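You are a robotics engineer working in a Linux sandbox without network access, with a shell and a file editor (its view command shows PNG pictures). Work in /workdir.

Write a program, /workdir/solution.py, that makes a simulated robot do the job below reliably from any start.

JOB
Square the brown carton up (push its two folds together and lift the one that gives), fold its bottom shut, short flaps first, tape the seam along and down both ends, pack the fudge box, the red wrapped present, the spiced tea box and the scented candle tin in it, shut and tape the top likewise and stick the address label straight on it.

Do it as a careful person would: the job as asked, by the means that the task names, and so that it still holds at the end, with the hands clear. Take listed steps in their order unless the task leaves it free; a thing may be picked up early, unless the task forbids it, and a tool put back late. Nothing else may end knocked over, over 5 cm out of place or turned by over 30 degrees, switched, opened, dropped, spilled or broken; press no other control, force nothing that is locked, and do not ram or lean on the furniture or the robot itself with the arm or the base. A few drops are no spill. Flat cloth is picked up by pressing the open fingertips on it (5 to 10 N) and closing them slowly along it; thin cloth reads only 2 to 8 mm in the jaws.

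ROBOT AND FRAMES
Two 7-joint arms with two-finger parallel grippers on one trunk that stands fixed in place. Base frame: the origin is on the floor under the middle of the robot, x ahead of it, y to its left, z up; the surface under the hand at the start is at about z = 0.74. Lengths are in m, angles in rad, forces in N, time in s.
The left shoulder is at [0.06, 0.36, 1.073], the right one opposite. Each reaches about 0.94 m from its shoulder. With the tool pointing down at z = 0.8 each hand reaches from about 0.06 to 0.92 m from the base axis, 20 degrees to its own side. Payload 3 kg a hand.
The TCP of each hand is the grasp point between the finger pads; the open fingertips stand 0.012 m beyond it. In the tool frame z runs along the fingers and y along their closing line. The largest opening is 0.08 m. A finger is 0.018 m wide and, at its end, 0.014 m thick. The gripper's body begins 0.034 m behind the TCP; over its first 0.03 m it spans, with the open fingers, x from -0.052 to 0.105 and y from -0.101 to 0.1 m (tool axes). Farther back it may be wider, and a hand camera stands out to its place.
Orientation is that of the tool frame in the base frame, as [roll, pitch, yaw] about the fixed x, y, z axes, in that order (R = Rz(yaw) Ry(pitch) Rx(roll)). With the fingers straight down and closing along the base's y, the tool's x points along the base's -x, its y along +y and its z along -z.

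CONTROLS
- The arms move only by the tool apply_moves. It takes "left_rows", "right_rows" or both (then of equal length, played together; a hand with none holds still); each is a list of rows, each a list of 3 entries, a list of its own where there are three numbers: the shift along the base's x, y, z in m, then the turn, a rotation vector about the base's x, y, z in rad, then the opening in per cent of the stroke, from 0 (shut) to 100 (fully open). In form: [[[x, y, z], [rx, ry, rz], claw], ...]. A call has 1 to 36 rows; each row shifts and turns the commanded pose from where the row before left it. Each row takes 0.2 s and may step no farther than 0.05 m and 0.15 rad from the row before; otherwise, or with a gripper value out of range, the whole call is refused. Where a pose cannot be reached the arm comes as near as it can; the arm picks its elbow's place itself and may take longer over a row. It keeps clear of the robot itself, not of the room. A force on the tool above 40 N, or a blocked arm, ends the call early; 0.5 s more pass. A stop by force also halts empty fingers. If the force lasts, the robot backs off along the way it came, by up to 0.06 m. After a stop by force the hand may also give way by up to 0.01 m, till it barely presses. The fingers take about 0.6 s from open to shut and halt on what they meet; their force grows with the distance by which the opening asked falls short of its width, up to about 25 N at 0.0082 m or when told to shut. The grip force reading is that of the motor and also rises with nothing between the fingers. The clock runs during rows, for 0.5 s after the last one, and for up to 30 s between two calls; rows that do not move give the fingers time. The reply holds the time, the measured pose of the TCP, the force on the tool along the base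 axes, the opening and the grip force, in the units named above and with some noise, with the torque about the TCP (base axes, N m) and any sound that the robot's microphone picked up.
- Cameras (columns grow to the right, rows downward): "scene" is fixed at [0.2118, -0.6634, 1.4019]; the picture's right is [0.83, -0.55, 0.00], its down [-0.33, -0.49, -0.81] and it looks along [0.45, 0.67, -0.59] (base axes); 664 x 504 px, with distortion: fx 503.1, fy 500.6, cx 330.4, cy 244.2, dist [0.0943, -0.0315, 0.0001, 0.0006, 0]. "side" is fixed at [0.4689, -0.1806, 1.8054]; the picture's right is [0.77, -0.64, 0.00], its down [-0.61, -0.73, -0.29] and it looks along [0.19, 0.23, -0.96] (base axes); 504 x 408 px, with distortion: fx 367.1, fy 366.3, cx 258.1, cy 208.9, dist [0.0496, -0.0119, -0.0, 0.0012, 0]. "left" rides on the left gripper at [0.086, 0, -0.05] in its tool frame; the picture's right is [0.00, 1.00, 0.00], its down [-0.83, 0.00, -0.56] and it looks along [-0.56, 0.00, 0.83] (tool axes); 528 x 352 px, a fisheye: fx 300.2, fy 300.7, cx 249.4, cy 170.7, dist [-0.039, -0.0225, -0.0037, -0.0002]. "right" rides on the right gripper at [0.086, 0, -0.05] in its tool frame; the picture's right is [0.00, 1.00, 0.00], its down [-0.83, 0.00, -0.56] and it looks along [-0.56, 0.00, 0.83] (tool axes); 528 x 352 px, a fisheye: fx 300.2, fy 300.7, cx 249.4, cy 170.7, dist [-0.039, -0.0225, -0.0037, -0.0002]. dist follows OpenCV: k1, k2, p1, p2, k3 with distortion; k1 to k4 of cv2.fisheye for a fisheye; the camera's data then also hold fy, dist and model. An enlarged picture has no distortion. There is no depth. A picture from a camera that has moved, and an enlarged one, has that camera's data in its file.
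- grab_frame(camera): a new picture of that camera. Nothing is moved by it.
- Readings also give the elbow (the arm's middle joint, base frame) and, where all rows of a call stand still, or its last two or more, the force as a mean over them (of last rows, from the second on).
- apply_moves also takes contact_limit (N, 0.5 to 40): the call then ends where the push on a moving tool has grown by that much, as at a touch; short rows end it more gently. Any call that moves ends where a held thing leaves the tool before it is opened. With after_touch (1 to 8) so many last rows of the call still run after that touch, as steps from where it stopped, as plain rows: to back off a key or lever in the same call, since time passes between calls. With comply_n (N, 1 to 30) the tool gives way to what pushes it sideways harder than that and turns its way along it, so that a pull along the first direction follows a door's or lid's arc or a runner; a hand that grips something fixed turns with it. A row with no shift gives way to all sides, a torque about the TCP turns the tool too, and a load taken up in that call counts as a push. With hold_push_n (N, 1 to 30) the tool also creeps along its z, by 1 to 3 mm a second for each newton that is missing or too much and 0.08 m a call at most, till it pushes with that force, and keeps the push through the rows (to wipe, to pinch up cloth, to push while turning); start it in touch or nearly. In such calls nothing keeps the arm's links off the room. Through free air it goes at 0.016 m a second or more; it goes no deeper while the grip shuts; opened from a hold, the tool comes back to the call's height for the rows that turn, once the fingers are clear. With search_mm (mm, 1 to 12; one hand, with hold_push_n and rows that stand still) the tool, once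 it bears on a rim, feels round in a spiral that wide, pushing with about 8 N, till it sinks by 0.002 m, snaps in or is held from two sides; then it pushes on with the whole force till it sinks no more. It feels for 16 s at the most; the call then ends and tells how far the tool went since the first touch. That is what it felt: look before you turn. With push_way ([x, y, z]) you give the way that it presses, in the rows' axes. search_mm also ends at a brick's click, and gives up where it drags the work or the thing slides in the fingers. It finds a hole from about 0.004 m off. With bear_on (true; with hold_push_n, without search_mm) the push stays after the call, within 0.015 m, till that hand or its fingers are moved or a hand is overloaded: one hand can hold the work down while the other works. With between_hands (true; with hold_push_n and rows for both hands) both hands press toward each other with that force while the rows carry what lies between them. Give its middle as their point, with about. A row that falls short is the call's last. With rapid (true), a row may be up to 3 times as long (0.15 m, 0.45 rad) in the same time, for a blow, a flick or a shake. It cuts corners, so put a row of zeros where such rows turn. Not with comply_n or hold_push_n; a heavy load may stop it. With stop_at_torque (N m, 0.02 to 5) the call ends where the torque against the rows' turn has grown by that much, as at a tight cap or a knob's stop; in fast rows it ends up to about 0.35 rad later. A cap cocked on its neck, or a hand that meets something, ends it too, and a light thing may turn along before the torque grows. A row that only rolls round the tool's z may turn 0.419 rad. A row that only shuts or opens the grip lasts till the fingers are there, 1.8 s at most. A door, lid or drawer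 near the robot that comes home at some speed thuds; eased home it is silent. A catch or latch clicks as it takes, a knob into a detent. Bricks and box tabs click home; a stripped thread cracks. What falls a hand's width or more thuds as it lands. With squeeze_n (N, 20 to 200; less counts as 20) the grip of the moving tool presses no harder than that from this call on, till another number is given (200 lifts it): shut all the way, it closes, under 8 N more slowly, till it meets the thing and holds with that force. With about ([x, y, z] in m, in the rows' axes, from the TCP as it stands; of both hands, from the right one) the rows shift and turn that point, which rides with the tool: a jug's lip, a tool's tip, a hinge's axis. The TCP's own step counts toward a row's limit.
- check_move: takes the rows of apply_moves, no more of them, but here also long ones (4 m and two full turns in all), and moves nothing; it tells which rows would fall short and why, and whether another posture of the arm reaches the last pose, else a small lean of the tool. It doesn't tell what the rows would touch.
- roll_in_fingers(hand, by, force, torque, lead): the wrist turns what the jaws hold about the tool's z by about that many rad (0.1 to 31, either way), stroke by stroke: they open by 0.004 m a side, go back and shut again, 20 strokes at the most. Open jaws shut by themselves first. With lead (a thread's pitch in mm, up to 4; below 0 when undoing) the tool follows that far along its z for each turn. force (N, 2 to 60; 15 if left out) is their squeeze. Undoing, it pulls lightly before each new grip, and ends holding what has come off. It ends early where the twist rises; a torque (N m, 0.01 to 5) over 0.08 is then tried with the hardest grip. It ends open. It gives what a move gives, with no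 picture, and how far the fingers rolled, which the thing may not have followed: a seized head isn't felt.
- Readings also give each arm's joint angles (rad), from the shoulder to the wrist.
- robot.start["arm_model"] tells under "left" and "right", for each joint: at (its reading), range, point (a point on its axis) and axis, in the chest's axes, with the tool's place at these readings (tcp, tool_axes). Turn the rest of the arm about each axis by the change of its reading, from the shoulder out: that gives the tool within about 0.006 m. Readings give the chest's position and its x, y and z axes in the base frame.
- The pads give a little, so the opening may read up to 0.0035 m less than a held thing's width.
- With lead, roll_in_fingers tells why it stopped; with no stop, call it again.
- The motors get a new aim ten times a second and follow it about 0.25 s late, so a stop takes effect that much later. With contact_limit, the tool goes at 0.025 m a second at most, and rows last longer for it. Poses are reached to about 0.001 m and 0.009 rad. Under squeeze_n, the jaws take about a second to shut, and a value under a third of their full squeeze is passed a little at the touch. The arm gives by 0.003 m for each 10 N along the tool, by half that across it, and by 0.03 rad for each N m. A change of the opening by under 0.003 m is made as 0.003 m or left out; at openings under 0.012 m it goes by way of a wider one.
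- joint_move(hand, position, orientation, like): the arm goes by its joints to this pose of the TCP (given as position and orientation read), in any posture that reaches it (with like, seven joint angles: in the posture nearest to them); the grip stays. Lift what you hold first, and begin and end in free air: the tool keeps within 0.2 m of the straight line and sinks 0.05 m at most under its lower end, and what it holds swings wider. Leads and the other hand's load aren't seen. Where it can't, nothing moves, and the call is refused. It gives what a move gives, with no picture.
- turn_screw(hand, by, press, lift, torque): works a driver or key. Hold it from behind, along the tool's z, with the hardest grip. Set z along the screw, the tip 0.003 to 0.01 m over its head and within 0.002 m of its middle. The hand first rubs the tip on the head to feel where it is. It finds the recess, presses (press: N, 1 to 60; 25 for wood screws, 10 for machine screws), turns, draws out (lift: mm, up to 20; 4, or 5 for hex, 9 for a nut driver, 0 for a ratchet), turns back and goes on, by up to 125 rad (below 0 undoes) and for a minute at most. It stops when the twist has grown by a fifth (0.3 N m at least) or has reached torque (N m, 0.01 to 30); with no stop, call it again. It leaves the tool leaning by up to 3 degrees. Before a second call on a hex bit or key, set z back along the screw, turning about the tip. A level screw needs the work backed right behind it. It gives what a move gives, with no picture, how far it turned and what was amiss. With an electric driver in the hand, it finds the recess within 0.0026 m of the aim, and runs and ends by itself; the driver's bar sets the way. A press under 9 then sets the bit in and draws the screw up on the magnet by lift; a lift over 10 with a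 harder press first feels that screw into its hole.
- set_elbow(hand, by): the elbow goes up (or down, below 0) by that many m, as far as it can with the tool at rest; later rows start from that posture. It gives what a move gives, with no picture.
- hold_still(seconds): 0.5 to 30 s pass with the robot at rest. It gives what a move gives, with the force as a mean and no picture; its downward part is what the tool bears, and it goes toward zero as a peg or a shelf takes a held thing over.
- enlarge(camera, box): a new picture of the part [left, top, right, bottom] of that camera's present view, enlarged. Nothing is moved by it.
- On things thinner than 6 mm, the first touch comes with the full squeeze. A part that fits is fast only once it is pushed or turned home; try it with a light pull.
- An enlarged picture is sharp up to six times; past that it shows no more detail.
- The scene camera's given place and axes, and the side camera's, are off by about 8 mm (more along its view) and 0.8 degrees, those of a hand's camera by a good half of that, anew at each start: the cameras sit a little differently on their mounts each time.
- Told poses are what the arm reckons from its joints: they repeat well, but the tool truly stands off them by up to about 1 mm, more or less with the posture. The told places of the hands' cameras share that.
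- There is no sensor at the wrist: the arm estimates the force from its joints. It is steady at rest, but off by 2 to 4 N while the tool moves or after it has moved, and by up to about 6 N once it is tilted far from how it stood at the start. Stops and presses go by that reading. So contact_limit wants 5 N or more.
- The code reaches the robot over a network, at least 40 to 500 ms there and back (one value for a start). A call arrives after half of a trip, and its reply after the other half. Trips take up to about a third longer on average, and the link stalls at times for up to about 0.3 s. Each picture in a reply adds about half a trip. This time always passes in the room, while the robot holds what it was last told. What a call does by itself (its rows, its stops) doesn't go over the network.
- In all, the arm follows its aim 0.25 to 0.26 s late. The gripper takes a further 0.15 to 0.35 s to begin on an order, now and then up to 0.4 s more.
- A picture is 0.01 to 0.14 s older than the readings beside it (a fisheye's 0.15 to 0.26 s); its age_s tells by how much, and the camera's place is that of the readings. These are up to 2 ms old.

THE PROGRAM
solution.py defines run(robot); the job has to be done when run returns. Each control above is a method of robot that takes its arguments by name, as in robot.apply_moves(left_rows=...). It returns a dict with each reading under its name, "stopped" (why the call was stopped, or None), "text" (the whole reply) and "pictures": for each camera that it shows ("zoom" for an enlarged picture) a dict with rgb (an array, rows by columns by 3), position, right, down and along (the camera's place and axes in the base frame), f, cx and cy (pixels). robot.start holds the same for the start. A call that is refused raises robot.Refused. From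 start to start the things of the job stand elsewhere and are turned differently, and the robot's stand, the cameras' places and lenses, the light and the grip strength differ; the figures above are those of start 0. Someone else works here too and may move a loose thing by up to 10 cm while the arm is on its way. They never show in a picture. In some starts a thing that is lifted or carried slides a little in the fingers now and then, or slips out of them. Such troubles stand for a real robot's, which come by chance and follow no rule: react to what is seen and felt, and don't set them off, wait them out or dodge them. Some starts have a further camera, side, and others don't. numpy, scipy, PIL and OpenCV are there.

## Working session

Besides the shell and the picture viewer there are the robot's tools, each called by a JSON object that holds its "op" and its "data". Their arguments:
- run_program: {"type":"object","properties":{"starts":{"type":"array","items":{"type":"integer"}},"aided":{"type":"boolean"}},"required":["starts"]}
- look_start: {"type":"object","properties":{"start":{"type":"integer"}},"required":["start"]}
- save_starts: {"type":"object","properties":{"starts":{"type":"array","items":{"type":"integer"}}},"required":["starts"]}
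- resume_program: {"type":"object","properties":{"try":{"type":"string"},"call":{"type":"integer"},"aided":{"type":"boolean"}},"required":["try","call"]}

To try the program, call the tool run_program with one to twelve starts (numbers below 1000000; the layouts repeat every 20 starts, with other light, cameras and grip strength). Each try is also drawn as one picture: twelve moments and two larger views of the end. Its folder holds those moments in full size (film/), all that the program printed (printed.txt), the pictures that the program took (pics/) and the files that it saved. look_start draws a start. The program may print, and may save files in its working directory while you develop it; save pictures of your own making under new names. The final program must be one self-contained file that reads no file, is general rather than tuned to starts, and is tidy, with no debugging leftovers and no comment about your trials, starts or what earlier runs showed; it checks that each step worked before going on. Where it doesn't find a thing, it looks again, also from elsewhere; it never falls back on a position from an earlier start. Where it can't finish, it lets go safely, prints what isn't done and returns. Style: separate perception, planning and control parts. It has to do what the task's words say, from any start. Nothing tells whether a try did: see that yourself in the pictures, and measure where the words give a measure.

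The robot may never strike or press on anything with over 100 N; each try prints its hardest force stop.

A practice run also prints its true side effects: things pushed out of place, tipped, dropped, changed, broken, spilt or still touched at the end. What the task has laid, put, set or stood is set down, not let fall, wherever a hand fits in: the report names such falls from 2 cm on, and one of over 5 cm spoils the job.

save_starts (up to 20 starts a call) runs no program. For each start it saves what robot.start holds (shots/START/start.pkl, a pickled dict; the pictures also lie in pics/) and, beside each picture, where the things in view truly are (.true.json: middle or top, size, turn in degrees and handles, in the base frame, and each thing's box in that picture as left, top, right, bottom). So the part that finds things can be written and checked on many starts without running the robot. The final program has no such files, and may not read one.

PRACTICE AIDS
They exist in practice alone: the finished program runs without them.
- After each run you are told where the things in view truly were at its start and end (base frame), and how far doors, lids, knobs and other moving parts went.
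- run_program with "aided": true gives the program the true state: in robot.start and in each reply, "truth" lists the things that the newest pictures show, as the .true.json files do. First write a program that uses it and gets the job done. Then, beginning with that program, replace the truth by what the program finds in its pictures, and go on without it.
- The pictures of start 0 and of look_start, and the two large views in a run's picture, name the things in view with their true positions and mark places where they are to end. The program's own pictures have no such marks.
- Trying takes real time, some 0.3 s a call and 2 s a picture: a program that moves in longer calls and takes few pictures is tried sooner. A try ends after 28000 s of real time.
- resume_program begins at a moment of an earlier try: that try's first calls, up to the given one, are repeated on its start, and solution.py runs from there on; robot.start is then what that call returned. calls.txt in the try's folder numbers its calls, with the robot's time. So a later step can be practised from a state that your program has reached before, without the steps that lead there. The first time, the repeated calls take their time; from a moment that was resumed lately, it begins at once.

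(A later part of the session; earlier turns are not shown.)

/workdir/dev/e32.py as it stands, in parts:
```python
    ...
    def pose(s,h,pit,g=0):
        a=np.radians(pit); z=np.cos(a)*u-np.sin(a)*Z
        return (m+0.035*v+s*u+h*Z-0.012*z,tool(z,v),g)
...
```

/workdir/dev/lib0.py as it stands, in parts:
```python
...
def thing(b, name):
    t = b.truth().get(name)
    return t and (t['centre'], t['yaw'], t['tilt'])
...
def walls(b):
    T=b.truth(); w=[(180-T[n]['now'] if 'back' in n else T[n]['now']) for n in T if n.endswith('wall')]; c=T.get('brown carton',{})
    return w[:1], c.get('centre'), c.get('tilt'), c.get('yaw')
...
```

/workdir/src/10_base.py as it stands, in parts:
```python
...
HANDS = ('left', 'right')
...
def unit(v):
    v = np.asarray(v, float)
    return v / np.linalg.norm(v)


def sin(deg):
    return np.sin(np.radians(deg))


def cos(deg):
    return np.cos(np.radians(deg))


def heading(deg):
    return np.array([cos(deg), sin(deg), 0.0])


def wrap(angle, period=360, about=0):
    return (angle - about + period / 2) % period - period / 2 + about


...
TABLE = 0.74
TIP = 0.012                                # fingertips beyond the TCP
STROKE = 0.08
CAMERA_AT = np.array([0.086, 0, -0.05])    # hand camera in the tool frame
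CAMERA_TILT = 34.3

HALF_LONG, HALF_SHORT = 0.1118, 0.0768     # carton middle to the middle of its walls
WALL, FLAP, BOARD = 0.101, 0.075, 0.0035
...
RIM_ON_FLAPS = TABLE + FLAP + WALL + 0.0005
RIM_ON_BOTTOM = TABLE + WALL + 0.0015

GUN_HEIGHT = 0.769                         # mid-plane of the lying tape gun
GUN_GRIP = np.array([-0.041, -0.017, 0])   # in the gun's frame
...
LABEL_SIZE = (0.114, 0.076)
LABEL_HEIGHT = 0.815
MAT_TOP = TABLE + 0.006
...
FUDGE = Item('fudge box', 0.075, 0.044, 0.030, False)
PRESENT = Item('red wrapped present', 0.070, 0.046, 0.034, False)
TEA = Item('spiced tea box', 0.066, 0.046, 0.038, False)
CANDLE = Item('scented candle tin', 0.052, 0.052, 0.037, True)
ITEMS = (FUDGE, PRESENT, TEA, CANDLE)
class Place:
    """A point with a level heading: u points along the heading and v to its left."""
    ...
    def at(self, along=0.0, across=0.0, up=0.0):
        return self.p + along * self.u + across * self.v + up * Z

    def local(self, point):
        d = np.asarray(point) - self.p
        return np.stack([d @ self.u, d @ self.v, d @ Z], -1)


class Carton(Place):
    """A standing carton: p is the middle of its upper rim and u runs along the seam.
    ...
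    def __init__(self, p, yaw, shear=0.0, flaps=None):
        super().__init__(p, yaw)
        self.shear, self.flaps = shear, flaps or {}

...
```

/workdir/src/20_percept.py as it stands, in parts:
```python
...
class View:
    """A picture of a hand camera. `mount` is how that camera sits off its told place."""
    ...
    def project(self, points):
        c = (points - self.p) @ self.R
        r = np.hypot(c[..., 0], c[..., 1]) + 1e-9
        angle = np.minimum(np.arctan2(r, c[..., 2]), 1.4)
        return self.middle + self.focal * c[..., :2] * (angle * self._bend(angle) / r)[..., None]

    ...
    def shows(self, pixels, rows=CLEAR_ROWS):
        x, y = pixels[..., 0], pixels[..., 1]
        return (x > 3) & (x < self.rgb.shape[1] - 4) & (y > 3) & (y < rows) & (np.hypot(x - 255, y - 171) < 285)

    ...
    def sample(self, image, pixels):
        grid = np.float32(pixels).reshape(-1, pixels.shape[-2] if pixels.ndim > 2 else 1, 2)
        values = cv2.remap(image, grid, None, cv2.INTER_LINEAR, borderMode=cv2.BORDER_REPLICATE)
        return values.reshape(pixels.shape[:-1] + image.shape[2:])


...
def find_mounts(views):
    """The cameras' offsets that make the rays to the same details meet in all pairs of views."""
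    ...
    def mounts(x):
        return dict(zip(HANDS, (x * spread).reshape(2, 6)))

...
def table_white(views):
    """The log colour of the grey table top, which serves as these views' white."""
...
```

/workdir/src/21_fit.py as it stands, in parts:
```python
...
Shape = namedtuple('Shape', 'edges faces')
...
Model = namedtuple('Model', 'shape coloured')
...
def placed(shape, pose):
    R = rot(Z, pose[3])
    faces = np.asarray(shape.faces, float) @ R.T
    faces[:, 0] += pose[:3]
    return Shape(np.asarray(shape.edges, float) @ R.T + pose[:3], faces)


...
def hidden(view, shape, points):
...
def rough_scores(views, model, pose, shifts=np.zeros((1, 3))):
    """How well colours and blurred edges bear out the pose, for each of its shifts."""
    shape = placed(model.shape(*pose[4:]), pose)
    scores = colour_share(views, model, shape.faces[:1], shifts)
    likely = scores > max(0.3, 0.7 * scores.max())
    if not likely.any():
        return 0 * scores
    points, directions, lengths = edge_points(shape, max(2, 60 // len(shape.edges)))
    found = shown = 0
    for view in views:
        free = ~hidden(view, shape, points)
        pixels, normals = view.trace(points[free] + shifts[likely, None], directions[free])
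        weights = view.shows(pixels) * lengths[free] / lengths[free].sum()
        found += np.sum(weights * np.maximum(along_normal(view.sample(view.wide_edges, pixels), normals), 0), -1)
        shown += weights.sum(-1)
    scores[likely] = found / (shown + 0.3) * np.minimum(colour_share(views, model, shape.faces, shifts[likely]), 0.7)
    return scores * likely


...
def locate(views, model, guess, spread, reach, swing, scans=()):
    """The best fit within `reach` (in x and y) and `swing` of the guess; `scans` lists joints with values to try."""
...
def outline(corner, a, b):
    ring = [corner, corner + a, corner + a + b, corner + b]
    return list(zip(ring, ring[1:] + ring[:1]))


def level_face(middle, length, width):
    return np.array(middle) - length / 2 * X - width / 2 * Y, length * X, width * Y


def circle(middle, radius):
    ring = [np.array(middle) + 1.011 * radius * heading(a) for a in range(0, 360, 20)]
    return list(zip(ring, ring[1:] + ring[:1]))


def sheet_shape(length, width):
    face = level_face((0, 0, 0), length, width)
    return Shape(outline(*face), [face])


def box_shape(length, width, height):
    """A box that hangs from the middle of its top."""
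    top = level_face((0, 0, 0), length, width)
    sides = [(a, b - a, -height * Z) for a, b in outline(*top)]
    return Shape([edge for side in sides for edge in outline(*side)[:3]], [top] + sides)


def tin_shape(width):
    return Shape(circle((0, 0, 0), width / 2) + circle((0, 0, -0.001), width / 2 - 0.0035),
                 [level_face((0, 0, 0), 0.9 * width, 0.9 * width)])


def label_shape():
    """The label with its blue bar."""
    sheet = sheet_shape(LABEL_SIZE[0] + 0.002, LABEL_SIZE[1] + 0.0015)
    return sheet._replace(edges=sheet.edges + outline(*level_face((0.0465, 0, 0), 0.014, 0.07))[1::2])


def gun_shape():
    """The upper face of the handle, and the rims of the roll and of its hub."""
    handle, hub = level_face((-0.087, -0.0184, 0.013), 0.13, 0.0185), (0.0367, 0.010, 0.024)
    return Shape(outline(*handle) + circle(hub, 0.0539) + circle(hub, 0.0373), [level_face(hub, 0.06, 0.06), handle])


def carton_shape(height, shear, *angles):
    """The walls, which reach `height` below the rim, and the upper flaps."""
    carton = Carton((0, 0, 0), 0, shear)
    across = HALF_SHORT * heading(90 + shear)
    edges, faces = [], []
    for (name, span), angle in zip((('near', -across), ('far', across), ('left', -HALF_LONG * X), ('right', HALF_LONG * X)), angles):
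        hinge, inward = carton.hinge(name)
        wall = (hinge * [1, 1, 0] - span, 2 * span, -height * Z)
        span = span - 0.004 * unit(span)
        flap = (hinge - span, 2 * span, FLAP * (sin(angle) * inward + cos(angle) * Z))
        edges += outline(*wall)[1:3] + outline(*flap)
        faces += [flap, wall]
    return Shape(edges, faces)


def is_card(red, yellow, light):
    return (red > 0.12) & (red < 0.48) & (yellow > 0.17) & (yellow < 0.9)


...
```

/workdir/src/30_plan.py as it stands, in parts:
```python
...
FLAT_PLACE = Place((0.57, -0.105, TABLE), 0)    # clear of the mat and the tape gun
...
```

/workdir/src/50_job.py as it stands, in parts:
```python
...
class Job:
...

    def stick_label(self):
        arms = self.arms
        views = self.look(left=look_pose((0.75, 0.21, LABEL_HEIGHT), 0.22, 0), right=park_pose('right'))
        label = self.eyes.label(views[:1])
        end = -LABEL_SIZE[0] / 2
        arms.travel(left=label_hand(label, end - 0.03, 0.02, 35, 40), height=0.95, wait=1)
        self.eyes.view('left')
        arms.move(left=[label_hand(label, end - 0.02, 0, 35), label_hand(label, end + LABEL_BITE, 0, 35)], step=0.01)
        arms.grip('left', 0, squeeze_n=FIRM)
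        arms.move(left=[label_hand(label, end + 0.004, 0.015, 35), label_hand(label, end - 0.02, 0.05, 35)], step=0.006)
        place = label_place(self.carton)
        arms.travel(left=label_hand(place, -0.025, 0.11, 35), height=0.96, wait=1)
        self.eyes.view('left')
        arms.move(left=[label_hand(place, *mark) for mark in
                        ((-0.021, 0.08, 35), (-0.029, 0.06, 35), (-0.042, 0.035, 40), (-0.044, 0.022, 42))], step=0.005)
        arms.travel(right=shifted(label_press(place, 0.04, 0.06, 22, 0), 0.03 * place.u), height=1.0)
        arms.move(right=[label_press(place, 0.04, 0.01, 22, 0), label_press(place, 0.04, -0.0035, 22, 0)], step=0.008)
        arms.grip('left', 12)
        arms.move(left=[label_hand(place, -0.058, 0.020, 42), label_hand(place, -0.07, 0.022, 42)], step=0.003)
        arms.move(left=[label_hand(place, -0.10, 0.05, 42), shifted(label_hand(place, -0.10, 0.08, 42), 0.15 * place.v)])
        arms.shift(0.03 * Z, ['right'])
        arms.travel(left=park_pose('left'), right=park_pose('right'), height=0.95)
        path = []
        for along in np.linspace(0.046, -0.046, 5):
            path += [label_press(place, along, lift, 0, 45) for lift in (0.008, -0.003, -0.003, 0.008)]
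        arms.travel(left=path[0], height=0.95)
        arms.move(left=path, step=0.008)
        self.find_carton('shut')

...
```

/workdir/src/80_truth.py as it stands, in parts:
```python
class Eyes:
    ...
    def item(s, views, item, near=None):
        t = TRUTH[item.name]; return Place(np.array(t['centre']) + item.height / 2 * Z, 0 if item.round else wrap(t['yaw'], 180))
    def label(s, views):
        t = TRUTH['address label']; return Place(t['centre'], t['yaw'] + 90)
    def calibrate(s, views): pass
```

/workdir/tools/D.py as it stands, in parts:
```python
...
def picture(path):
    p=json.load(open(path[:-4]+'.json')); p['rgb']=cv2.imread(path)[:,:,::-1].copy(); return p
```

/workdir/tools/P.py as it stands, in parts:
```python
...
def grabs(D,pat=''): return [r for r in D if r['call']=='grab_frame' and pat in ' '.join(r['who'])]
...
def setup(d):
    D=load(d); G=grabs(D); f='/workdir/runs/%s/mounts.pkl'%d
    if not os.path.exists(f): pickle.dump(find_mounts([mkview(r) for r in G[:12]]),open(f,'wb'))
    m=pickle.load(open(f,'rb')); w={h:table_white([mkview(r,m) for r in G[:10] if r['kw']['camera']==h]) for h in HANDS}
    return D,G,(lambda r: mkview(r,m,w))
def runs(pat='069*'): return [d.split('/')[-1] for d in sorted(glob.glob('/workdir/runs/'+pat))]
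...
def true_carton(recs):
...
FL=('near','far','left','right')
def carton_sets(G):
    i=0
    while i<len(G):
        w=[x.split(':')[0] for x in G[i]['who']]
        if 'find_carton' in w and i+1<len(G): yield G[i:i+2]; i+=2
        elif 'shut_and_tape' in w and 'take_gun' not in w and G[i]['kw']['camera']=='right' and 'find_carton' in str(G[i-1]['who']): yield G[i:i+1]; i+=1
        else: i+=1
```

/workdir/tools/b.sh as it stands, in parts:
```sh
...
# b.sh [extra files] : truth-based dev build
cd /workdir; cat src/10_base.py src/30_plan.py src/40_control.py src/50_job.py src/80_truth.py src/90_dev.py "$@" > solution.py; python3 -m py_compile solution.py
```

```bash
cd /workdir; python3 - <<'E'
s=open('src/21_fit.py').read()
a=s.index('def label_shape'); b=s.index('def gun_shape')
s=s[:a]+'''def label_shape():
    """The label's outline, its blue bar and the paper between bar and barcode."""
    paper, bar = level_face((0, 0, 0), *np.add(LABEL_SIZE, 0.002)), level_face((0.0465, 0, 0), 0.014, 0.07)
    return Shape(outline(*paper) + outline(*bar)[1::2], [level_face((0.005, 0, 0), 0.08, 0.08)])


'''+s[b:]
s=s.replace("max(0.3, 0.7 * scores.max())","max(0.3, 0.6 * scores.max())")
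open('src/21_fit.py','w').write(s)
E
cat > /tmp/f2.py <<'E'
exec(open('/workdir/tools/P.py').read())
COL={FUDGE:is_cream,PRESENT:is_red,TEA:is_green,CANDLE:is_blue}
def IM(it): return Model((lambda: tin_shape(it.width)) if it.round else (lambda: box_shape(it.length,it.width,it.height)),COL[it])
def rep(T,s,per=180): return ' | %s y%3.0f e%.2f c%.2f'%(np.round(T.local(s.pose[:3])*1000).astype(int),wrap(s.pose[3]-T.yaw,per),s.edges,s.colour)
for d in ('069_start26','069_start28','069_start30','069_start36'):
    D,G,mk=setup(d); K=G[11]['known']; P=[r for r in G if '<lambda>' in str(r['who'])]; L=grabs(D,'stick_label')
    for n,it in enumerate(ITEMS):
        t=K[it.name]; T=Place(np.array(t['centre'])+it.height/2*Z,wrap(t['yaw'],180)); o='%s %-6s'%(d[-2:],it.name[:6]); sp=(.01,.01,.001,0 if it.round else 5)
        o+=rep(T,locate([mk(P[4*n])],IM(it),(*T.p,0),sp,0.13,0 if it.round else 90))
        o+=rep(T,locate([mk(P[4*n+1])],IM(it),(*T.p,T.yaw),sp,0.012,0 if it.round else 10))
        s=locate([mk(P[4*n+3])],IM(it),(0.58,-0.09,TABLE+0.006+it.height,80),(.01,.01,.003,sp[3]),0.1,0 if it.round else 30); o+=' in e%.2f c%.2f'%s[1:]
        s=locate([mk(G[48]),mk(G[49])],IM(it),(0.58,-0.09,TABLE+0.006+it.height,80),(.01,.01,.003,sp[3]),0.1,0 if it.round else 30); o+=' end e%.2f c%.2f'%s[1:]
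        o+=' FALSE'
        for r in [P[12] if n<3 else L[0], L[-1], L[-2]]:
            s=locate([mk(r)],IM(it),(*T.p,0),sp,0.3,0 if it.round else 90); o+=' e%.2f c%.2f'%s[1:]
        print(o)
    t=K['address label']; T=Place(t['centre'],t['yaw']+90); M=Model(label_shape,is_white)
    o=rep(T,locate([mk(G[k]) for k in (2,3,6,7)],M,(0.66,0,LABEL_HEIGHT,0),(.01,.01,.002,5),(0.22,0.55),75))+rep(T,locate([mk(L[0])],M,(*T.p,0),(.01,.01,.001,5),0.12,75))
    t=G[-1]['known']['address label']; T=Place(t['centre'],t['yaw']+90); V=[mk(r) for r in G[-2:]]
    o+=rep(T,locate(V,M,(0.58,-0.06,RIM_ON_BOTTOM+.002,-10),(.01,.01,.002,5),0.08,40))
    print('   label',o,'FALSE e%.2f c%.2f'%locate(V,M,(0.66,0.25,LABEL_HEIGHT,0),(.01,.01,.002,5),0.2,75)[1:], 'gun e%.2f c%.2f'%locate([mk(P[0])],Model(gun_shape,is_red),(0.66,0.25,GUN_HEIGHT,0),(.01,.01,.002,5),0.2,180)[1:])
    o='   carton'
    for S in list(carton_sets(G))[1:9]:
        T=true_carton(S); V=[mk(r) for r in S]; o+=' |'
        for rim,g in ((T.p[2],(0,0,0,0)),(T.p[2],(0,0,-63,-63)),(T.p[2],(90,)*4),(RIM_ON_FLAPS+RIM_ON_BOTTOM-T.p[2],(0,0,0,0))):
            s=locate(V,Model(lambda *j: carton_shape(rim-TABLE,*j),is_card),(*T.p[:2],rim,T.yaw,0,*g),(.01,.01,.002,5,5,10,10,10,10),0.03,12); o+=' %.2f'%s.edges
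    print(o)
E
python3 /tmp/f2.py
```

```text
26 fudge  | [0 1 0] y  0 e0.96 c0.96 | [ 0  1 -1] y  0 e0.96 c0.96 in e0.93 c0.98 end e0.78 c0.92 FALSE e0.61 c0.75 e0.61 c0.91 e0.47 c0.73
26 red wr | [ 1  2 -1] y  0 e0.89 c0.76 | [ 1  1 -2] y  0 e0.94 c0.84 in e0.97 c0.71 end e0.92 c0.84 FALSE e0.49 c0.28 e0.00 c0.00 e0.00 c0.00
26 spiced | [ 0  2 -1] y  2 e0.83 c0.80 | [ 1  1 -1] y  0 e0.91 c0.81 in e0.99 c0.89 end e0.74 c0.62 FALSE e0.00 c0.00 e0.00 c0.00 e0.00 c0.00
26 scente | [ 1  0 -3] y-83 e1.00 c1.00 | [ 1 -1 -4] y  0 e0.99 c1.00 in e0.93 c1.00 end e0.95 c0.83 FALSE e0.56 c0.44 e0.41 c1.00 e0.59 c0.33
   label  | [0 1 0] y  0 e0.97 c1.00 | [ 0  2 -1] y  0 e0.98 c1.00 | [ 1  1 -2] y  0 e0.99 c0.94 FALSE e0.00 c0.00 gun e0.27 c0.35
   carton | 0.84 0.61 0.59 0.62 | 0.62 0.88 0.46 0.55 | 0.44 0.64 0.55 0.41 | 0.43 0.46 0.86 0.52 | 0.57 0.46 0.80 0.57 | 0.85 0.63 0.62 0.70 | 0.56 0.79 0.63 0.32 | 0.48 0.80 0.54 0.38
28 fudge  | [0 1 0] y -1 e0.97 c0.91 | [ 0  1 -1] y -0 e0.97 c0.96 in e0.95 c0.91 end e0.82 c0.93 FALSE e0.51 c0.87 e0.48 c1.00 e0.55 c0.89
28 red wr | [ 0  2 -1] y  0 e0.88 c0.82 | [ 1  1 -1] y  0 e0.98 c0.84 in e0.97 c0.69 end e0.97 c0.89 FALSE e0.42 c0.34 e0.00 c0.00 e0.00 c0.00
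28 spiced | [0 1 0] y  0 e0.94 c0.71 | [ 1  1 -1] y  0 e0.89 c0.77 in e0.98 c0.89 end e0.74 c0.63 FALSE e0.00 c0.00 e0.00 c0.00 e0.00 c0.00
28 scente | [ 0  1 -2] y-90 e0.98 c1.00 | [-1  2 -3] y  0 e0.92 c1.00 in e0.94 c1.00 end e0.96 c0.89 FALSE e0.58 c0.44 e0.46 c0.67 e0.57 c0.33
   label  | [-1  1  1] y  0 e0.99 c1.00 | [0 1 0] y  0 e0.96 c1.00 | [0 0 0] y  0 e0.99 c0.94 FALSE e0.14 c0.50 gun e0.28 c0.33
   carton | 0.86 0.64 0.58 0.64 | 0.65 0.91 0.48 0.55 | 0.43 0.67 0.51 0.44 | 0.50 0.52 0.88 0.64 | 0.57 0.44 0.66 0.55 | 0.86 0.62 0.64 0.69 | 0.53 0.81 0.62 0.37 | 0.50 0.79 0.59 0.35
30 fudge  | [0 0 0] y -1 e0.95 c0.87 | [ 1  0 -1] y -0 e0.91 c0.93 in e0.95 c0.98 end e0.77 c0.90 FALSE e0.46 c0.69 e0.44 c1.00 e0.55 c0.76
30 red wr | [ 1  1 -1] y  1 e0.79 c0.80 | [ 1  0 -1] y -0 e0.97 c0.84 in e0.96 c0.69 end e0.92 c0.89 FALSE e0.40 c0.36 e0.00 c0.00 e0.00 c0.00
30 spiced | [ 1  0 -1] y  1 e0.94 c0.76 | [ 1  0 -1] y  0 e0.87 c0.86 in e0.98 c0.93 end e0.73 c0.62 FALSE e0.00 c0.00 e0.00 c0.00 e0.00 c0.00
30 scente | [-1 -1 -3] y-88 e1.00 c1.00 | [ 1 -2 -4] y  0 e0.82 c0.97 in e0.82 c1.00 end e0.91 c0.83 FALSE e0.00 c0.00 e0.50 c1.00 e0.61 c0.33
   label  | [ 0 -1 -1] y -1 e0.97 c1.00 | [ 1  0 -1] y -1 e0.98 c1.00 | [ 0 -1 -2] y -0 e0.99 c1.00 FALSE e0.25 c0.67 gun e0.29 c0.33
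   carton | 0.83 0.61 0.54 0.63 | 0.63 0.89 0.51 0.53 | 0.45 0.66 0.50 0.43 | 0.55 0.45 0.84 0.59 | 0.60 0.47 0.83 0.62 | 0.86 0.61 0.61 0.75 | 0.53 0.80 0.61 0.34 | 0.47 0.75 0.58 0.37
36 fudge  | [-1  1  0] y  0 e0.94 c1.00 | [ 0  1 -1] y  0 e0.99 c0.96 in e0.95 c0.93 end e0.80 c0.92 FALSE e0.46 c0.87 e0.78 c0.47 e0.55 c0.71
36 red wr | [ 0  1 -1] y  0 e0.91 c0.76 | [ 1  1 -1] y  0 e0.95 c0.84 in e0.99 c0.71 end e0.94 c0.89 FALSE e0.48 c0.26 e0.00 c0.00 e0.00 c0.00
36 spiced | [0 1 0] y  0 e0.84 c0.82 | [ 1  1 -1] y  0 e0.91 c0.88 in e0.99 c0.89 end e0.69 c0.63 FALSE e0.00 c0.00 e0.00 c0.00 e0.00 c0.00
36 scente | [ 0 -1 -2] y-84 e1.00 c1.00 | [ 1 -2 -3] y  0 e0.93 c1.00 in e0.98 c1.00 end e0.98 c0.94 FALSE e0.41 c0.44 e0.56 c1.00 e0.61 c0.33
   label  | [0 1 0] y -0 e0.99 c1.00 | [1 1 0] y -0 e0.98 c1.00 | [ 0 -1 -1] y  0 e0.99 c0.94 FALSE e0.00 c0.00 gun e0.30 c0.49
   carton | 0.84 0.61 0.61 0.60 | 0.63 0.91 0.52 0.56 | 0.41 0.64 0.57 0.45 | 0.53 0.47 0.88 0.63 | 0.56 0.41 0.71 0.59 | 0.84 0.60 0.63 0.69 | 0.50 0.77 0.59 0.33 | 0.45 0.71 0.61 0.33
```

```bash
cd /workdir; grep -h -E "heard|!!" runs/069_start{26,28,30,36,33}/log.txt | sed -E 's/ L\[.*\| .*(!!|heard)/ \1/' | awk '{$1="";$2=""; print}' | cut -c1-110 | sort | uniq -c | sort -k2 | head -30
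cat > /tmp/f3.py <<'E'
exec(open('/workdir/tools/P.py').read())
def orange(v,pts):
    px=v.project(pts); c=v.sample(v.colour,px); return np.where(v.shows(px),c[...,0]+c[...,1],np.nan)
for d in ('069_start26','069_start28','069_start30','069_start36','069_start33'):
    D,G,mk=setup(d)
    for k in (24,54):
        if k+3>=len(G): continue
        T=true_carton(G[k+2:k+4]); V=[mk(r) for r in G[k:k+4]]
        al=np.linspace(-.1,.1,11); top=lambda ac: np.array([T.at(a,ac,.002) for a in al])
        o=np.nanmax([orange(v,top(0))-np.nanmean([orange(v,top(.05)),orange(v,top(-.05))],0) for v in V[2:]],0)
        dn=np.arange(.008,.075,.008); w=lambda e,ac: np.array([T.at(e*.1135,ac,-h) for h in dn])
        print(d[-2:],'top',(o*100).round().astype(int),*[((orange(v,w(e,0))-np.nanmean([orange(v,w(e,.048)),orange(v,w(e,-.048))],0))*100).round().astype(int) for v,e in zip(V,(-1,1))])
for d in runs():
    D,G,mk=setup(d); s=locate([mk(r) for r in G[12:14]],Model(lambda: sheet_shape(0.251,0.372),is_card),(0.57,-0.1,TABLE+.007,0),(.01,.01,.002,5),0.05,20)
    S=list(carton_sets(G)); print(d[-2:],(FLAT_PLACE.local(s.pose[:3])[:2]*1000).round(),s.pose[3].round(1),[('%.0f/%.1f'%(T.yaw,T.shear) if T else None) for T in map(true_carton,S[:6])])
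E
python3 /tmp/f3.py 2>&1 | grep -v -i warn
```

```text
      1   hold_top:641 heard: rip
      1   pack:715 !! stopped in row 3 (left hand): the held thing left the tool; the commanded pose is now the measur
      9   tape:651 heard: rip
      1   tape:652 heard: rip, rip
      8   tape:652 heard: rip, rip, rip
      9   tape:654 heard: rip, rip, rip
      2   tape:656 heard: rip
      7   tape:656 heard: rip, rip
     20   tape:657 heard: rip
      3   tape:657 heard: snap, rip
      9   tape:659 heard: snap
26 top [74 71 69 66 64 55 44 27  9 -4 -7] [62 64 57 59 56 57 52  1 -2] [36 34 37 34 36 34 31  1  1]
26 top [71 70 68 63 61 50 37 20  3 -6 -2] [62 57 58 59 58 57 53 48 47] [39 36 38 35 36 39 41 36 35]
28 top [74 71 68 68 63 55 42 28 11 -4 -6] [61 57 59 56 54 54 54  3  0] [31 29 31 28 30 29 29  3  1]
28 top [72 67 68 65 57 53 37 21  5 -4 -1] [62 60 58 58 34 47 53 49 45] [36 34 34 32 34 37 37 34 32]
30 top [74 71 71 65 60 53 40 22  4 -8 -7] [65 62 59 58 57 56 42 -1  0] [32 31 32 32 34 29 27  4  1]
30 top [71 67 67 64 59 49 34 17  1 -7 -2] [62 58 60 57 57 56 53 49 48] [37 37 36 33 34 38 38 33 31]
36 top [70 74 73 68 62 52 44 24  6 -5 -6] [67 61 63 57 61 57 54  0  2] [41 36 32 28 37 32 27  2  1]
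36 top [72 67 69 62 58 48 37 20  3 -6 -1] [60 56 55 52 56 57 55 49 47] [39 38 37 34 37 38 34 36 32]
33 top [71 69 67 65 64 52 43 27 10 -2 -4] [62 55 56 56 58 56 57  3  1] [35 31 32 35 35 33 14 -1  0]
26 [ 6. -1.] -0.1 ['62/8.3', '-14/-2.7', '-14/-3.1', '-11/-0.7', '-5/-2.3', '-5/-2.4']
28 [10. -3.] -0.4 ['63/8.9', '-14/-2.1', '-14/-2.6', '-11/0.8', '-4/-1.8', '-4/-1.8']
29 [ 4. -0.] 0.9 [None, None]
30 [ 7. -3.] 0.5 ['60/9.0', '-14/-2.0', '-14/-1.7', '-12/-0.4', '-5/-2.3', '-5/-2.3']
32 [ 5. -1.] 0.0 []
33 [11. -4.] 0.9 ['66/8.3', '-14/-2.8', '-14/-3.2', '-11/-1.2', '-6/-2.2', '-6/-2.3']
34 [ 1. -3.] 0.7 []
35 [ 7. -3.] 0.7 ['65/8.3', '-14/-2.2', '-14/-2.7', '-11/0.6', '-4/-2.0']
36 [ 5. -4.] 1.0 ['64/8.8', '-14/-2.4', '-14/-2.4', '-12/0.0', '-9/-1.0', '-9/-1.1']
37 [ 2. -3.] 0.2 ['63/7.8', '-14/-3.1', '-13/-4.3']
```

```bash
cd /workdir; for s in 26 30 35 37 33; do grep -E "square_up" runs/069_start$s/log.txt | sed -E 's/ o[0-9.]+//g; s/ q.*//; s/^[0-9]+ t[0-9]+ square_up//' | tr -d ',' | tr '\n' ' '; echo; echo; done; grep -E "fold_long|take_gun|tape:|hold_top|put_gun" runs/069_start26/log.txt | head -48 | sed -E 's/\| .*(heard.*)/\1/; s/\|.*//' | tr -d ',' | cut -c1-90; grep -n "" solution.py | sed -n '648,660p'
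```

```text
:549 L[0 1 1] R[-2 -1 -2] :550 L[0 0 2] R[-3 -1 -1] :551 L[0 1 2] R[-3 -1 -1] :553 L[0 26 9] R[-3 -26 0] :553 L[0 24 0] R[-3 -25 0] :553 L[0 26 2] R[-2 -25 -2] :553 L[1 3 -2] R[-2 -4 -2] :555 L[-2 4 -1] R[-3 -3 3] :558 L[-4 2 -1] R[-2 -3 -1] 35 hold_still  ['square_up:559'] bW=46 bb=0 bt=0 fb=0 lW=134 lb=0 lt=0 rW=134 rb=-0 rt=1 :560 L[-4 0 -1] R[0 0 1] :561 L[-3 1 -1] R[-1 -1 -1] 

:549 L[0 1 -2] R[-1 0 0] :550 L[1 0 -1] R[-1 -1 1] :551 L[1 0 -1] R[-1 -1 1] :553 L[1 23 4] R[-2 -27 2] :553 L[1 24 -4] R[-2 -26 1] :553 L[0 27 -2] R[-2 -27 1] :553 L[1 -1 -3] R[-1 -2 1] :555 L[-2 -2 -4] R[0 -2 4] :558 L[-2 -4 -5] R[-1 -4 3] 35 hold_still  ['square_up:559'] C[0.493 -0.099 0.866] y-128.0 t90 bW=45 bb=-0 fb=0 ft=0 lW=135 lb=-0 lt=-0 rb=-0 rt=0 :560 L[-3 -4 -3] R[-1 -1 3] :561 L[-3 -4 -5] R[-2 0 2] 

:549 L[1 0 1] R[2 -2 2] :550 L[0 -1 1] R[3 0 1] :551 L[0 0 2] R[2 0 0] :553 L[-1 26 9] R[1 -27 1] :553 L[2 24 0] R[2 -26 1] :553 L[0 28 3] R[2 -26 2] :553 L[-1 3 -1] R[2 -4 -1] :555 L[-1 2 2] R[1 -4 -1] :558 L[-2 2 1] R[1 -2 0] 35 hold_still  ['square_up:559'] bW=46 bb=0 fb=0 ft=0 lW=134 lb=0 lt=0 rW=134 rb=-0 rt=1 :560 L[-3 -1 1] R[2 -1 -2] :561 L[-2 -1 2] R[2 0 -1] 

:549 L[0 0 1] R[-1 0 -1] :549 L[1 0 1] R[-1 1 -2] :550 L[1 1 2] R[0 0 0] :551 L[0 2 5] R[1 0 1] :553 L[0 25 8] R[0 -22 2] :553 L[1 23 -1] R[0 -22 2] :553 L[2 24 1] R[0 -22 2] :553 L[0 2 -3] R[1 -3 -2] :555 L[0 1 2] R[-1 0 -2] :558 L[0 2 0] R[-1 0 -2] 38 hold_still  ['square_up:559'] C[0.484 -0.09 0.866] y-131.0 t90 bW=47 bb=0 bt=0 fb=0 ft=0 lW=133 lb=0 lt=0 gun[0.651 -0.412 0.769] y5.0 t0 :560 L[-1 -2 -2] R[-1 1 -1] :561 L[-1 0 -1] R[0 2 -2] 

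:549 L[0 1 0] R[0 2 -1] :550 L[0 1 1] R[-1 1 0] :551 L[1 0 2] R[-2 0 1] :553 L[0 26 8] R[-4 -25 4] :553 L[2 23 -2] R[-4 -24 3] :553 L[0 29 1] R[-4 -24 4] :553 L[-1 3 0] R[-2 0 2] :555 L[0 2 -1] R[0 3 0] :558 L[1 3 -1] R[-1 1 0] 35 hold_still  ['square_up:559'] bW=46 bb=-0 bt=0 fb=0 lW=134 lb=0 lt=-0 rW=134 rb=-0 rt=0 :560 L[-1 1 -2] R[0 4 1] :561 L[0 1 -2] R[-3 3 -1] 

62 t140 fold_long_flaps:606 L[1 1 0] o0.2 R[-3 0 0] o0.0 q-0.34 g17 
63 t142 fold_long_flaps:607 L[0 2 8] o0.2 R[-2 1 -1] o0.0 q-0.12 g16 
64 t146 fold_long_flaps:608 L[1 3 8] o0.2 R[-3 -5 -1] o0.0 q-0.21 g17 
65 t148 fold_long_flaps:609 L[1 2 -1] o0.2 R[-3 -3 1] o0.0 q-0.23 g16 
66 t151 fold_long_flaps:612 L[1 1 -1] o0.2 R[-2 -3 1] o0.0 q-0.19 g17 
67 t153 fold_long_flaps:613 L[1 3 1] o0.2 R[-2 -4 7] o0.0 q-0.13 g16 
68 t155 fold_long_flaps:614 L[3 3 1] o0.2 R[-4 -4 12] o0.0 q0.00 g16 
69 t160 fold_long_flaps:615 L[4 4 2] o0.0 R[-2 -4 11] o0.0 q0.04 g17 
70 t162 fold_long_flaps:616 L[3 -1 4] o71.8 R[0 -1 10] o0.0 q-0.03 g16 
71 t163 fold_long_flaps:617 L[3 -2 8] o71.6 R[-1 0 10] o0.0 q-0.04 g16 
72 t164 fold_long_flaps:618 L[2 2 11] o71.8 R[-1 0 -2] o0.0 q0.06 g16 
73 t167 fold_long_flaps:619 L[1 2 16] o71.6 R[0 0 -2] o0.0 q0.08 g17 
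76 grab_frame right ['look:526' 'shut_and_tape:666'] C[0.604 -0.014 0.866] y175.0 t90 bW=9
78 grab_frame right ['look:526' 'take_gun:625'] C[0.604 -0.014 0.866] y175.0 t90 bW=92 bb=
79 t179 take_gun:628 L[0 1 15] o71.6 R[-2 1 -1] o43.9 q-0.18 g0 
80 t180 take_gun:629 L[1 2 16] o71.6 R[-1 0 -3] o43.9 q-0.26 g0 
81 t182 take_gun:630 L[0 2 17] o71.6 R[-1 0 -3] o22.0 q-0.10 g23 
82 t186 take_gun:631 L[0 2 16] o71.6 R[-2 0 -6] o22.0 q0.05 g23 
83 t192 tape:648 L[0 3 16] o71.6 R[-1 1 -5] o22.0 q0.09 g23 
84 t193 tape:649 L[1 3 15] o71.6 R[0 0 -5] o22.0 q0.14 g24 
85 t197 tape:651 L[0 1 15] o71.6 R[4 0 -5] o24.1 q-0.75 g23 heard: rip
86 t202 tape:652 L[1 1 17] o71.6 R[1 0 5] o22.1 q-0.51 g23 heard: rip rip rip
87 t205 hold_top:641 L[-1 1 -2] o49.3 R[0 -2 6] o22.1 q-0.42 g23 
88 t206 hold_top:642 L[1 1 -2] o49.3 R[0 -2 6] o22.1 q-0.43 g23 
89 t208 hold_top:643 L[0 2 4] o49.3 R[0 -2 6] o22.1 q-0.42 g22 
90 t211 hold_top:644 L[-3 2 17] o49.3 R[0 -2 5] o22.1 q-0.43 g23 
91 t216 tape:654 L[-3 1 17] o49.3 R[0 -2 4] o22.1 q-0.47 g22 heard: rip rip rip
92 t218 hold_top:641 L[1 2 -1] o49.3 R[-1 1 8] o22.1 q-0.37 g23 
93 t219 hold_top:642 L[0 2 0] o49.3 R[-1 0 8] o22.1 q-0.36 g23 
94 t220 hold_top:643 L[1 2 1] o49.1 R[-1 0 8] o22.1 q-0.42 g23 
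95 t223 hold_top:644 L[-3 5 19] o49.3 R[-1 -1 7] o22.1 q-0.42 g23 
96 t229 tape:656 L[-1 4 20] o49.3 R[-2 1 -3] o22.0 q0.23 g23 heard: rip
97 t230 tape:657 L[1 2 19] o49.3 R[-9 -1 -3] o23.0 q0.63 g23 heard: rip
98 t230 tape:657 L[1 2 19] o49.3 R[-8 0 -3] o23.0 q0.67 g23 
99 t232 tape:657 L[1 1 19] o49.3 R[-7 0 -4] o23.0 q0.60 g23 
100 t232 tape:657 L[1 2 19] o49.3 R[-8 1 -3] o23.0 q0.66 g23 
101 t233 tape:657 L[1 2 19] o49.3 R[-9 0 -3] o23.2 q0.64 g23 heard: rip
102 t234 tape:657 L[1 2 19] o49.3 R[-7 0 -4] o23.2 q0.47 g23 
103 t235 tape:657 L[1 3 20] o49.3 R[-7 0 -4] o23.2 q0.58 g23 
104 t236 tape:657 L[1 3 20] o49.3 R[-7 0 -4] o23.2 q0.54 g23 
105 t237 tape:657 L[1 2 19] o49.3 R[-6 1 -4] o23.2 q0.49 g23 
106 t238 tape:657 L[1 2 19] o49.3 R[-7 0 -4] o23.2 q0.62 g23 
107 t239 tape:657 L[1 2 19] o49.3 R[-6 1 -4] o23.2 q0.71 g23 
108 t240 tape:657 L[1 2 19] o49.3 R[-7 1 -4] o23.2 q0.73 g23 
109 t243 tape:658 L[1 2 19] o49.3 R[-8 -2 -3] o23.0 q0.38 g23 
110 t247 tape:659 L[1 3 20] o49.3 R[-2 1 -5] o22.1 q0.06 g23 heard: snap
111 t251 tape:660 L[1 0 0] o49.3 R[-2 0 -5] o22.1 q0.02 g24 
112 t252 tape:660 L[0 0 1] o49.3 R[-2 0 -5] o22.1 q0.03 g23 
648:        arms.move(right=[gun_pose(carton, 0.17, 0.03, 86, across=-0.12), gun_pose(carton, 0.155, -0.03, 86)])
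649:        arms.move(right=gun_pose(carton, *TAPE_READY), step=0.01)
650:        arms.true_up('right')
651:        arms.move(right=gun_path(carton, TAPE_START, 0.003), wait=2)
652:        arms.move(right=gun_path(carton, TAPE_UP, 0.005), wait=2)
653:        self.hold_top(0, 0.058, 40, 16)
654:        arms.move(right=gun_path(carton, TAPE_ALONG, 0.008), wait=2)
655:        self.hold_top(0.065, 0.005, 26, 20)
656:        arms.move(right=gun_path(carton, TAPE_OVER, 0.004), wait=2)
657:        for pose in gun_path(carton, TAPE_DOWN, 0.005): arms.move(right=pose)
658:        arms.move(right=gun_path(carton, TAPE_CUT, 0.005), wait=2)
659:        arms.move(right=gun_path(carton, TAPE_LEAVE, 0.008))
660:        arms.travel(left=park_pose('left'))
```

```bash
cd /workdir; cp -r src src_v1; python3 - <<'E'
s=open('src/10_base.py').read()
s=s.replace('''GUN_HEIGHT = 0.769 ''','''UPRIGHT, SPREAD, CREASED, SHUT = 0, -63, 63, 90    # the angles at which flaps rest
FLAPS = ('near', 'far', 'left', 'right')
FLAT_SIZE = (0.251, 0.372)

FLAT, GUN, LABEL = 'flat carton', 'tape gun', 'address label'

GUN_HEIGHT = 0.769 ''')
s=s.replace('''TIP = 0.012 ''','''TABLE_MIDDLE, TABLE_REACH = np.array([0.66, 0, TABLE]), (0.23, 0.56)
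TIP = 0.012 ''')
s=s.replace("CAMERA_TILT = 34.3\n","")
s=s.replace("self.shear, self.flaps = shear, flaps or {}","self.shear, self.flaps = shear, dict(flaps or dict.fromkeys(FLAPS, UPRIGHT))")
open('src/10_base.py','w').write(s)

s=open('src/21_fit.py').read()
a=s.index('def box_shape'); b=s.index('def tin_shape')
s=s[:a]+'''def box_shape(length, width, height, shear=0):
    """A box that hangs from the middle of its top."""
    a, b = length * X, width * heading(90 + shear)
    top = (-(a + b) / 2, a, b)
    sides = [(start, end - start, -height * Z) for start, end in outline(*top)]
    return Shape([edge for side in sides for edge in outline(*side)[:3]], [top] + sides)


'''+s[b:]
a=s.index('def carton_shape'); b=s.index('def is_card')
s=s[:a]+'''def carton_shape(height, shear, *angles):
    """The walls, which reach `height` below the rim, and the upper flaps."""
    carton, across = Carton((0, 0, 0), 0, shear), HALF_SHORT * heading(90 + shear)
    edges, faces = [], []
    for name, span, angle in zip(FLAPS, (-across, across, -HALF_LONG * X, HALF_LONG * X), angles):
        hinge, inward = carton.hinge(name)
        wall = (hinge * [1, 1, 0] - span, 2 * span, -height * Z)
        span = span - 0.004 * unit(span)
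        flap = (hinge - span, 2 * span, FLAP * (sin(angle) * inward + cos(angle) * Z))
        edges += outline(*wall)[1:3] + outline(*flap)
        faces += [flap, wall]
    return Shape(edges, faces)


'''+s[b:]
s=s.replace('''def tin_shape(width):
    return Shape(circle((0, 0, 0), width / 2) + circle((0, 0, -0.001), width / 2 - 0.0035),''','''def tin_shape(width):
    return Shape(circle((0, 0, 0), width / 2) + circle((0, 0, -0.001), width / 2 - 0.004),''')
open('src/21_fit.py','w').write(s)
E
cat > src/22_eyes.py <<'E'


ITEM_COLOURS = {FUDGE.name: is_cream, PRESENT.name: is_red, TEA.name: is_green, CANDLE.name: is_blue}
# How a thing is searched for: its model, the height of its frame, how unsure that is and its range of yaw.
Target = namedtuple('Target', 'model level depth swing')


def target_of(thing):
    if thing == FLAT:
        return Target(Model(lambda: sheet_shape(*FLAT_SIZE), is_card), TABLE + 2 * BOARD, 0.002, 90)
    if thing == GUN:
        return Target(Model(gun_shape, is_red), GUN_HEIGHT, 0.001, 180)
    if thing == LABEL:
        return Target(Model(label_shape, is_white), LABEL_HEIGHT, 0.002, 75)
    shape = tin_shape(thing.width) if thing.round else box_shape(thing.length, thing.width, thing.height)
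    return Target(Model(lambda: shape, ITEM_COLOURS[thing.name]), MAT_TOP - 0.002 + thing.height, 0.002,
                  0 if thing.round else 90)


def convincing(sighting):
    return sighting.edges > 0.69 and sighting.colour > 0.55


class Eyes:
    """Takes pictures with the hand cameras and turns them into places."""

    def __init__(self, arms):
        self.arms = arms
        self.mounts, self.whites = dict.fromkeys(HANDS, np.zeros(6)), dict.fromkeys(HANDS, np.zeros(3))

    def view(self, hand, picture=None):
        return View(hand, picture or self.arms.picture(hand), self.mounts[hand], self.whites[hand])

    def calibrate(self, views):
        """Learns each camera's mount and white from these views and returns them corrected."""
        self.mounts = find_mounts(views)
        for hand in HANDS:
            self.whites[hand] = table_white([self.view(hand, view.picture) for view in views if view.hand == hand])
        return [self.view(view.hand, view.picture) for view in views]

    def find(self, views, thing, near=None, reach=0.14, swing=None, level=None):
        """The thing's place or None; without `near` the whole table is searched."""
        target = target_of(thing)
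        middle, reach = (near.p, reach) if near else (TABLE_MIDDLE, TABLE_REACH)
        yaw, swing = (near.yaw, min(swing, target.swing)) if swing else (0, target.swing)
        sighting = locate(views, target.model, (*middle[:2], level or target.level, yaw),
                          (0.01, 0.01, target.depth, min(5, swing)), reach, swing)
        if not convincing(sighting):
            return None
        x, y, z, yaw = sighting.pose
        if isinstance(thing, Item):
            return Place((x, y, np.clip(z, TABLE + thing.height, MAT_TOP + thing.height)), yaw)
        return Place((x, y, TABLE if thing == FLAT else level or target.level), yaw)

    def carton(self, views, near, held=False):
        """The standing carton or None; `near` is how it is expected to be."""
        height = near.p[2] - TABLE
        flapped = Model(lambda *joints: carton_shape(height, *joints), is_card)
        boxed = Model(lambda shear: box_shape(2 * HALF_LONG + 0.002, 2 * HALF_SHORT + 0.002, height, shear), is_card)
        guess, spread = (*near.p, near.yaw, near.shear), (0.01, 0.01, 0.002, 5, 5)
        angles = [near.flaps[name] for name in FLAPS]
        scans = [] if held else [(k, range(-90, 91, 6)) for k in (7, 8, 5, 6)]
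        for reach, swing in ((0.03, 15), (0.13, 90)):
            sightings = [locate(views, flapped, (*guess, *angles), (*spread, *[3 if held else 10] * 4), reach, swing, scans)]
            if min(angles) > 80 and not held:
                box = locate(views, boxed, guess, spread, reach, swing)
                sightings.append(box._replace(pose=np.array([*box.pose, *[SHUT] * 4])))
            best = max(sightings, key=lambda sighting: sighting.edges)
            if convincing(best):
                return Carton((*best.pose[:2], near.p[2]), *best.pose[3:5], zip(FLAPS, best.pose[5:]))
        return None

    @staticmethod
    def bare_parts(views, carton):
        """Where the tape, which is more orange than the card beside it, is missing."""
        def taped_share(line, views):
            taped = np.zeros(len(line), bool)
            for view in views:
                pixels = view.project(np.array(line) + np.outer([0, -0.048, 0.048], carton.v)[:, None])
                orange = view.sample(view.colour, pixels)[..., :2].sum(-1)
                taped |= view.shows(pixels).all(0) & (orange[0] - orange[1:].mean(0) > 0.14)
            return taped.mean()

        parts = {'seam': taped_share([carton.at(along, 0, BOARD / 2) for along in np.linspace(-0.1, 0.1, 15)], views)}
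        for name, end in (('near end', -1), ('far end', 1)):
            line = [carton.at(end * (HALF_LONG + BOARD / 2), 0, -down) for down in np.linspace(0.01, 0.034, 5)]
            parts[name] = taped_share(line, [view for view in views if end * carton.local(view.p)[0] > HALF_LONG + 0.05])
        return [name for name, share in parts.items() if share < 0.75]

    @staticmethod
    def is_inside(views, item, carton):
        """Whether a patch of the item's colour shows within the carton's walls."""
        step = 0.004
        along, across = np.meshgrid(np.arange(-0.104, 0.105, step), np.arange(-0.068, 0.069, step))
        points = carton.p * [1, 1, 0] + np.outer(along, carton.u) + np.outer(across, carton.v) + (TABLE + 0.04) * Z
        shape = placed(carton_shape(carton.p[2] - TABLE, carton.shear, *(carton.flaps[name] for name in FLAPS)),
                       np.array([*carton.p, carton.yaw]))
        for view in views:
            pixels = view.project(points)
            coloured = ITEM_COLOURS[item.name](*view.sample(view.colour, pixels).T)
            if np.sum(coloured & view.shows(pixels) & ~hidden(view, shape, points)) * step ** 2 > 0.0006:
                return True
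        return False
E
cat > /tmp/f4.py <<'E'
exec(open('/workdir/tools/P.py').read())
E=Eyes(None); rng=np.random.default_rng(1)
for d in ('069_start26','069_start30','069_start36'):
    D,G,mk=setup(d); o=d[-2:]; t0=time.time()
    for S in carton_sets(G):
        T=true_carton(S); fl={k:min((-63,0,64,90),key=lambda a:abs(a-T.flaps.get(k,90))) for k in FL}
        if min(fl.values())<80 and rng.random()<.5: fl=dict.fromkeys(FL,0)
        c=E.carton([mk(r) for r in S],Carton(T.p+[*rng.uniform(-.015,.015,2),0],T.yaw+rng.uniform(-8,8),0,fl),len(S)==1)
        o+=' |'+('%.1f %.1f %.1f %.0f'%(np.linalg.norm(c.p-T.p)*1000,c.yaw-T.yaw,c.shear-T.shear,max(abs(c.flaps[k]-T.flaps.get(k,90)) for k in FL)) if c else 'None')
    print(o,'%.0fs'%(time.time()-t0))
    S=G[18:20]; T=true_carton(S); t0=time.time(); c=E.carton([mk(r) for r in S],Carton(T.p+[.07,-.06,0],T.yaw+25,0,T.flaps)); print(' moved',c and (c.p-T.p)*1000,'%.0fs'%(time.time()-t0),
      'tape',[E.bare_parts([mk(r) for r in G[k:k+4]],true_carton(G[k+2:k+4])) for k in (24,54)], 'untaped',E.bare_parts([mk(G[22])],true_carton(G[22:23])))
    T=true_carton(G[48:50]); P=[r for r in G if '<lambda>' in str(r['who'])]
    print(' in',[[int(E.is_inside([mk(r) for r in S],it,T)) for it in ITEMS] for S in (G[30:32],P[3:4],P[7:8],P[11:12],P[15:16],G[48:50])])
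    K=G[11]['known']; t=K['address label']; T=Place(t['centre'],t['yaw']+90); s=locate([mk(G[59])],target_of(LABEL).model,(*T.p,T.yaw),(.01,.01,.002,5),0.012,8); print(' label hover',T.local(s.pose[:3])*1000,s.pose[3]-T.yaw,s[1:])
    T=true_carton(G[30:32]); print(' in-hand carton',[ '%s e%.2f c%.2f'%((T.local(s.pose[:3])*1000).round(),s.edges,s.colour) for s in [locate([mk(P[k])],Model(lambda *j: carton_shape(.1025,*j),is_card),(*T.p,T.yaw,T.shear,*[T.flaps[n] for n in FL]),(.01,.01,.002,5,1,2,2,2,2),0.015,5) for k in (2,6,10,14)]])
E
python3 /tmp/f4.py
```

```text
26 |1.4 -0.2 -0.3 48 |0.8 0.3 -0.4 1 |1.3 -0.2 -0.0 1 |0.4 -0.0 0.1 2 |2.0 0.1 0.6 2 |0.7 0.1 0.4 0 |1.2 0.0 -0.2 1 |0.8 -0.3 0.2 1 |1.2 -0.2 0.2 1 |0.3 0.2 -0.3 3 |0.7 0.2 -0.3 1 |0.7 0.1 0.5 0 |0.8 0.2 0.4 0 10s
 moved [0.92 0.96 0.  ] 4s tape [[], []] untaped ['seam', 'near end', 'far end']
 in [[1, 0, 0, 0], [1, 0, 0, 0], [1, 1, 0, 0], [1, 1, 1, 0], [1, 1, 1, 1], [1, 1, 1, 1]]
 label hover [-0.78  1.07  0.12] -0.10348732507109304 (np.float64(0.9862367282736927), np.float64(1.0))
 in-hand carton ['[0. 0. 0.] e0.00 c0.00', '[ 1. -0. -0.] e0.44 c0.54', '[ 1. -0. -1.] e0.59 c0.82', '[0. 0. 0.] e0.00 c0.00']
30 |0.2 -0.2 -0.5 1 |0.8 -0.2 -0.6 0 |0.5 0.0 -0.3 1 |0.5 -0.3 0.0 3 |2.1 -0.5 0.6 1 |0.8 -0.1 0.2 0 |0.1 -0.0 -0.3 2 |0.5 -0.1 0.1 2 |0.7 -0.3 0.2 2 |0.9 -0.1 -0.2 4 |1.4 -0.2 -0.2 1 |0.4 -0.1 0.4 0 |0.6 -0.0 0.6 0 10s
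 moved [ 0.49 -0.15  0.  ] 4s tape [[], []] untaped ['seam', 'near end', 'far end']
 in [[1, 0, 0, 0], [1, 0, 0, 0], [1, 1, 0, 0], [1, 1, 1, 0], [1, 1, 1, 1], [1, 1, 1, 1]]
 label hover [-0.61  0.37  0.06] -0.5146464882557116 (np.float64(0.985690923957482), np.float64(1.0))
 in-hand carton ['[0. 0. 0.] e0.00 c0.00', '[ 0. -1. -0.] e0.38 c0.56', '[ 1. -1. -0.] e0.53 c0.78', '[0. 0. 0.] e0.00 c0.00']
36 |0.3 -0.0 -0.1 3 |0.3 0.2 -0.5 0 |0.2 -0.1 -0.2 0 |0.9 0.1 0.0 3 |1.9 -0.2 0.8 2 |0.8 0.0 0.8 0 |0.2 -0.1 -0.1 1 |0.4 0.0 0.2 1 |0.6 0.1 -0.1 146 |0.7 0.1 -0.2 3 |0.7 0.6 -0.1 2 |0.8 -0.1 0.5 0 |1.3 -0.4 0.6 0 11s
 moved [-0.04  0.08  0.  ] 4s tape [[], []] untaped ['seam', 'near end', 'far end']
 in [[1, 0, 0, 0], [1, 0, 0, 0], [1, 1, 0, 0], [1, 1, 1, 0], [1, 1, 1, 1], [1, 1, 1, 1]]
 label hover [-1.17  0.4   1.94] -0.41759625860737515 (np.float64(0.9862367282736927), np.float64(1.0))
 in-hand carton ['[0. 0. 0.] e0.00 c0.00', '[ 1. -2.  2.] e0.42 c0.54', '[ 1. -1.  1.] e0.62 c0.82', '[0. 0. 0.] e0.00 c0.00']
```

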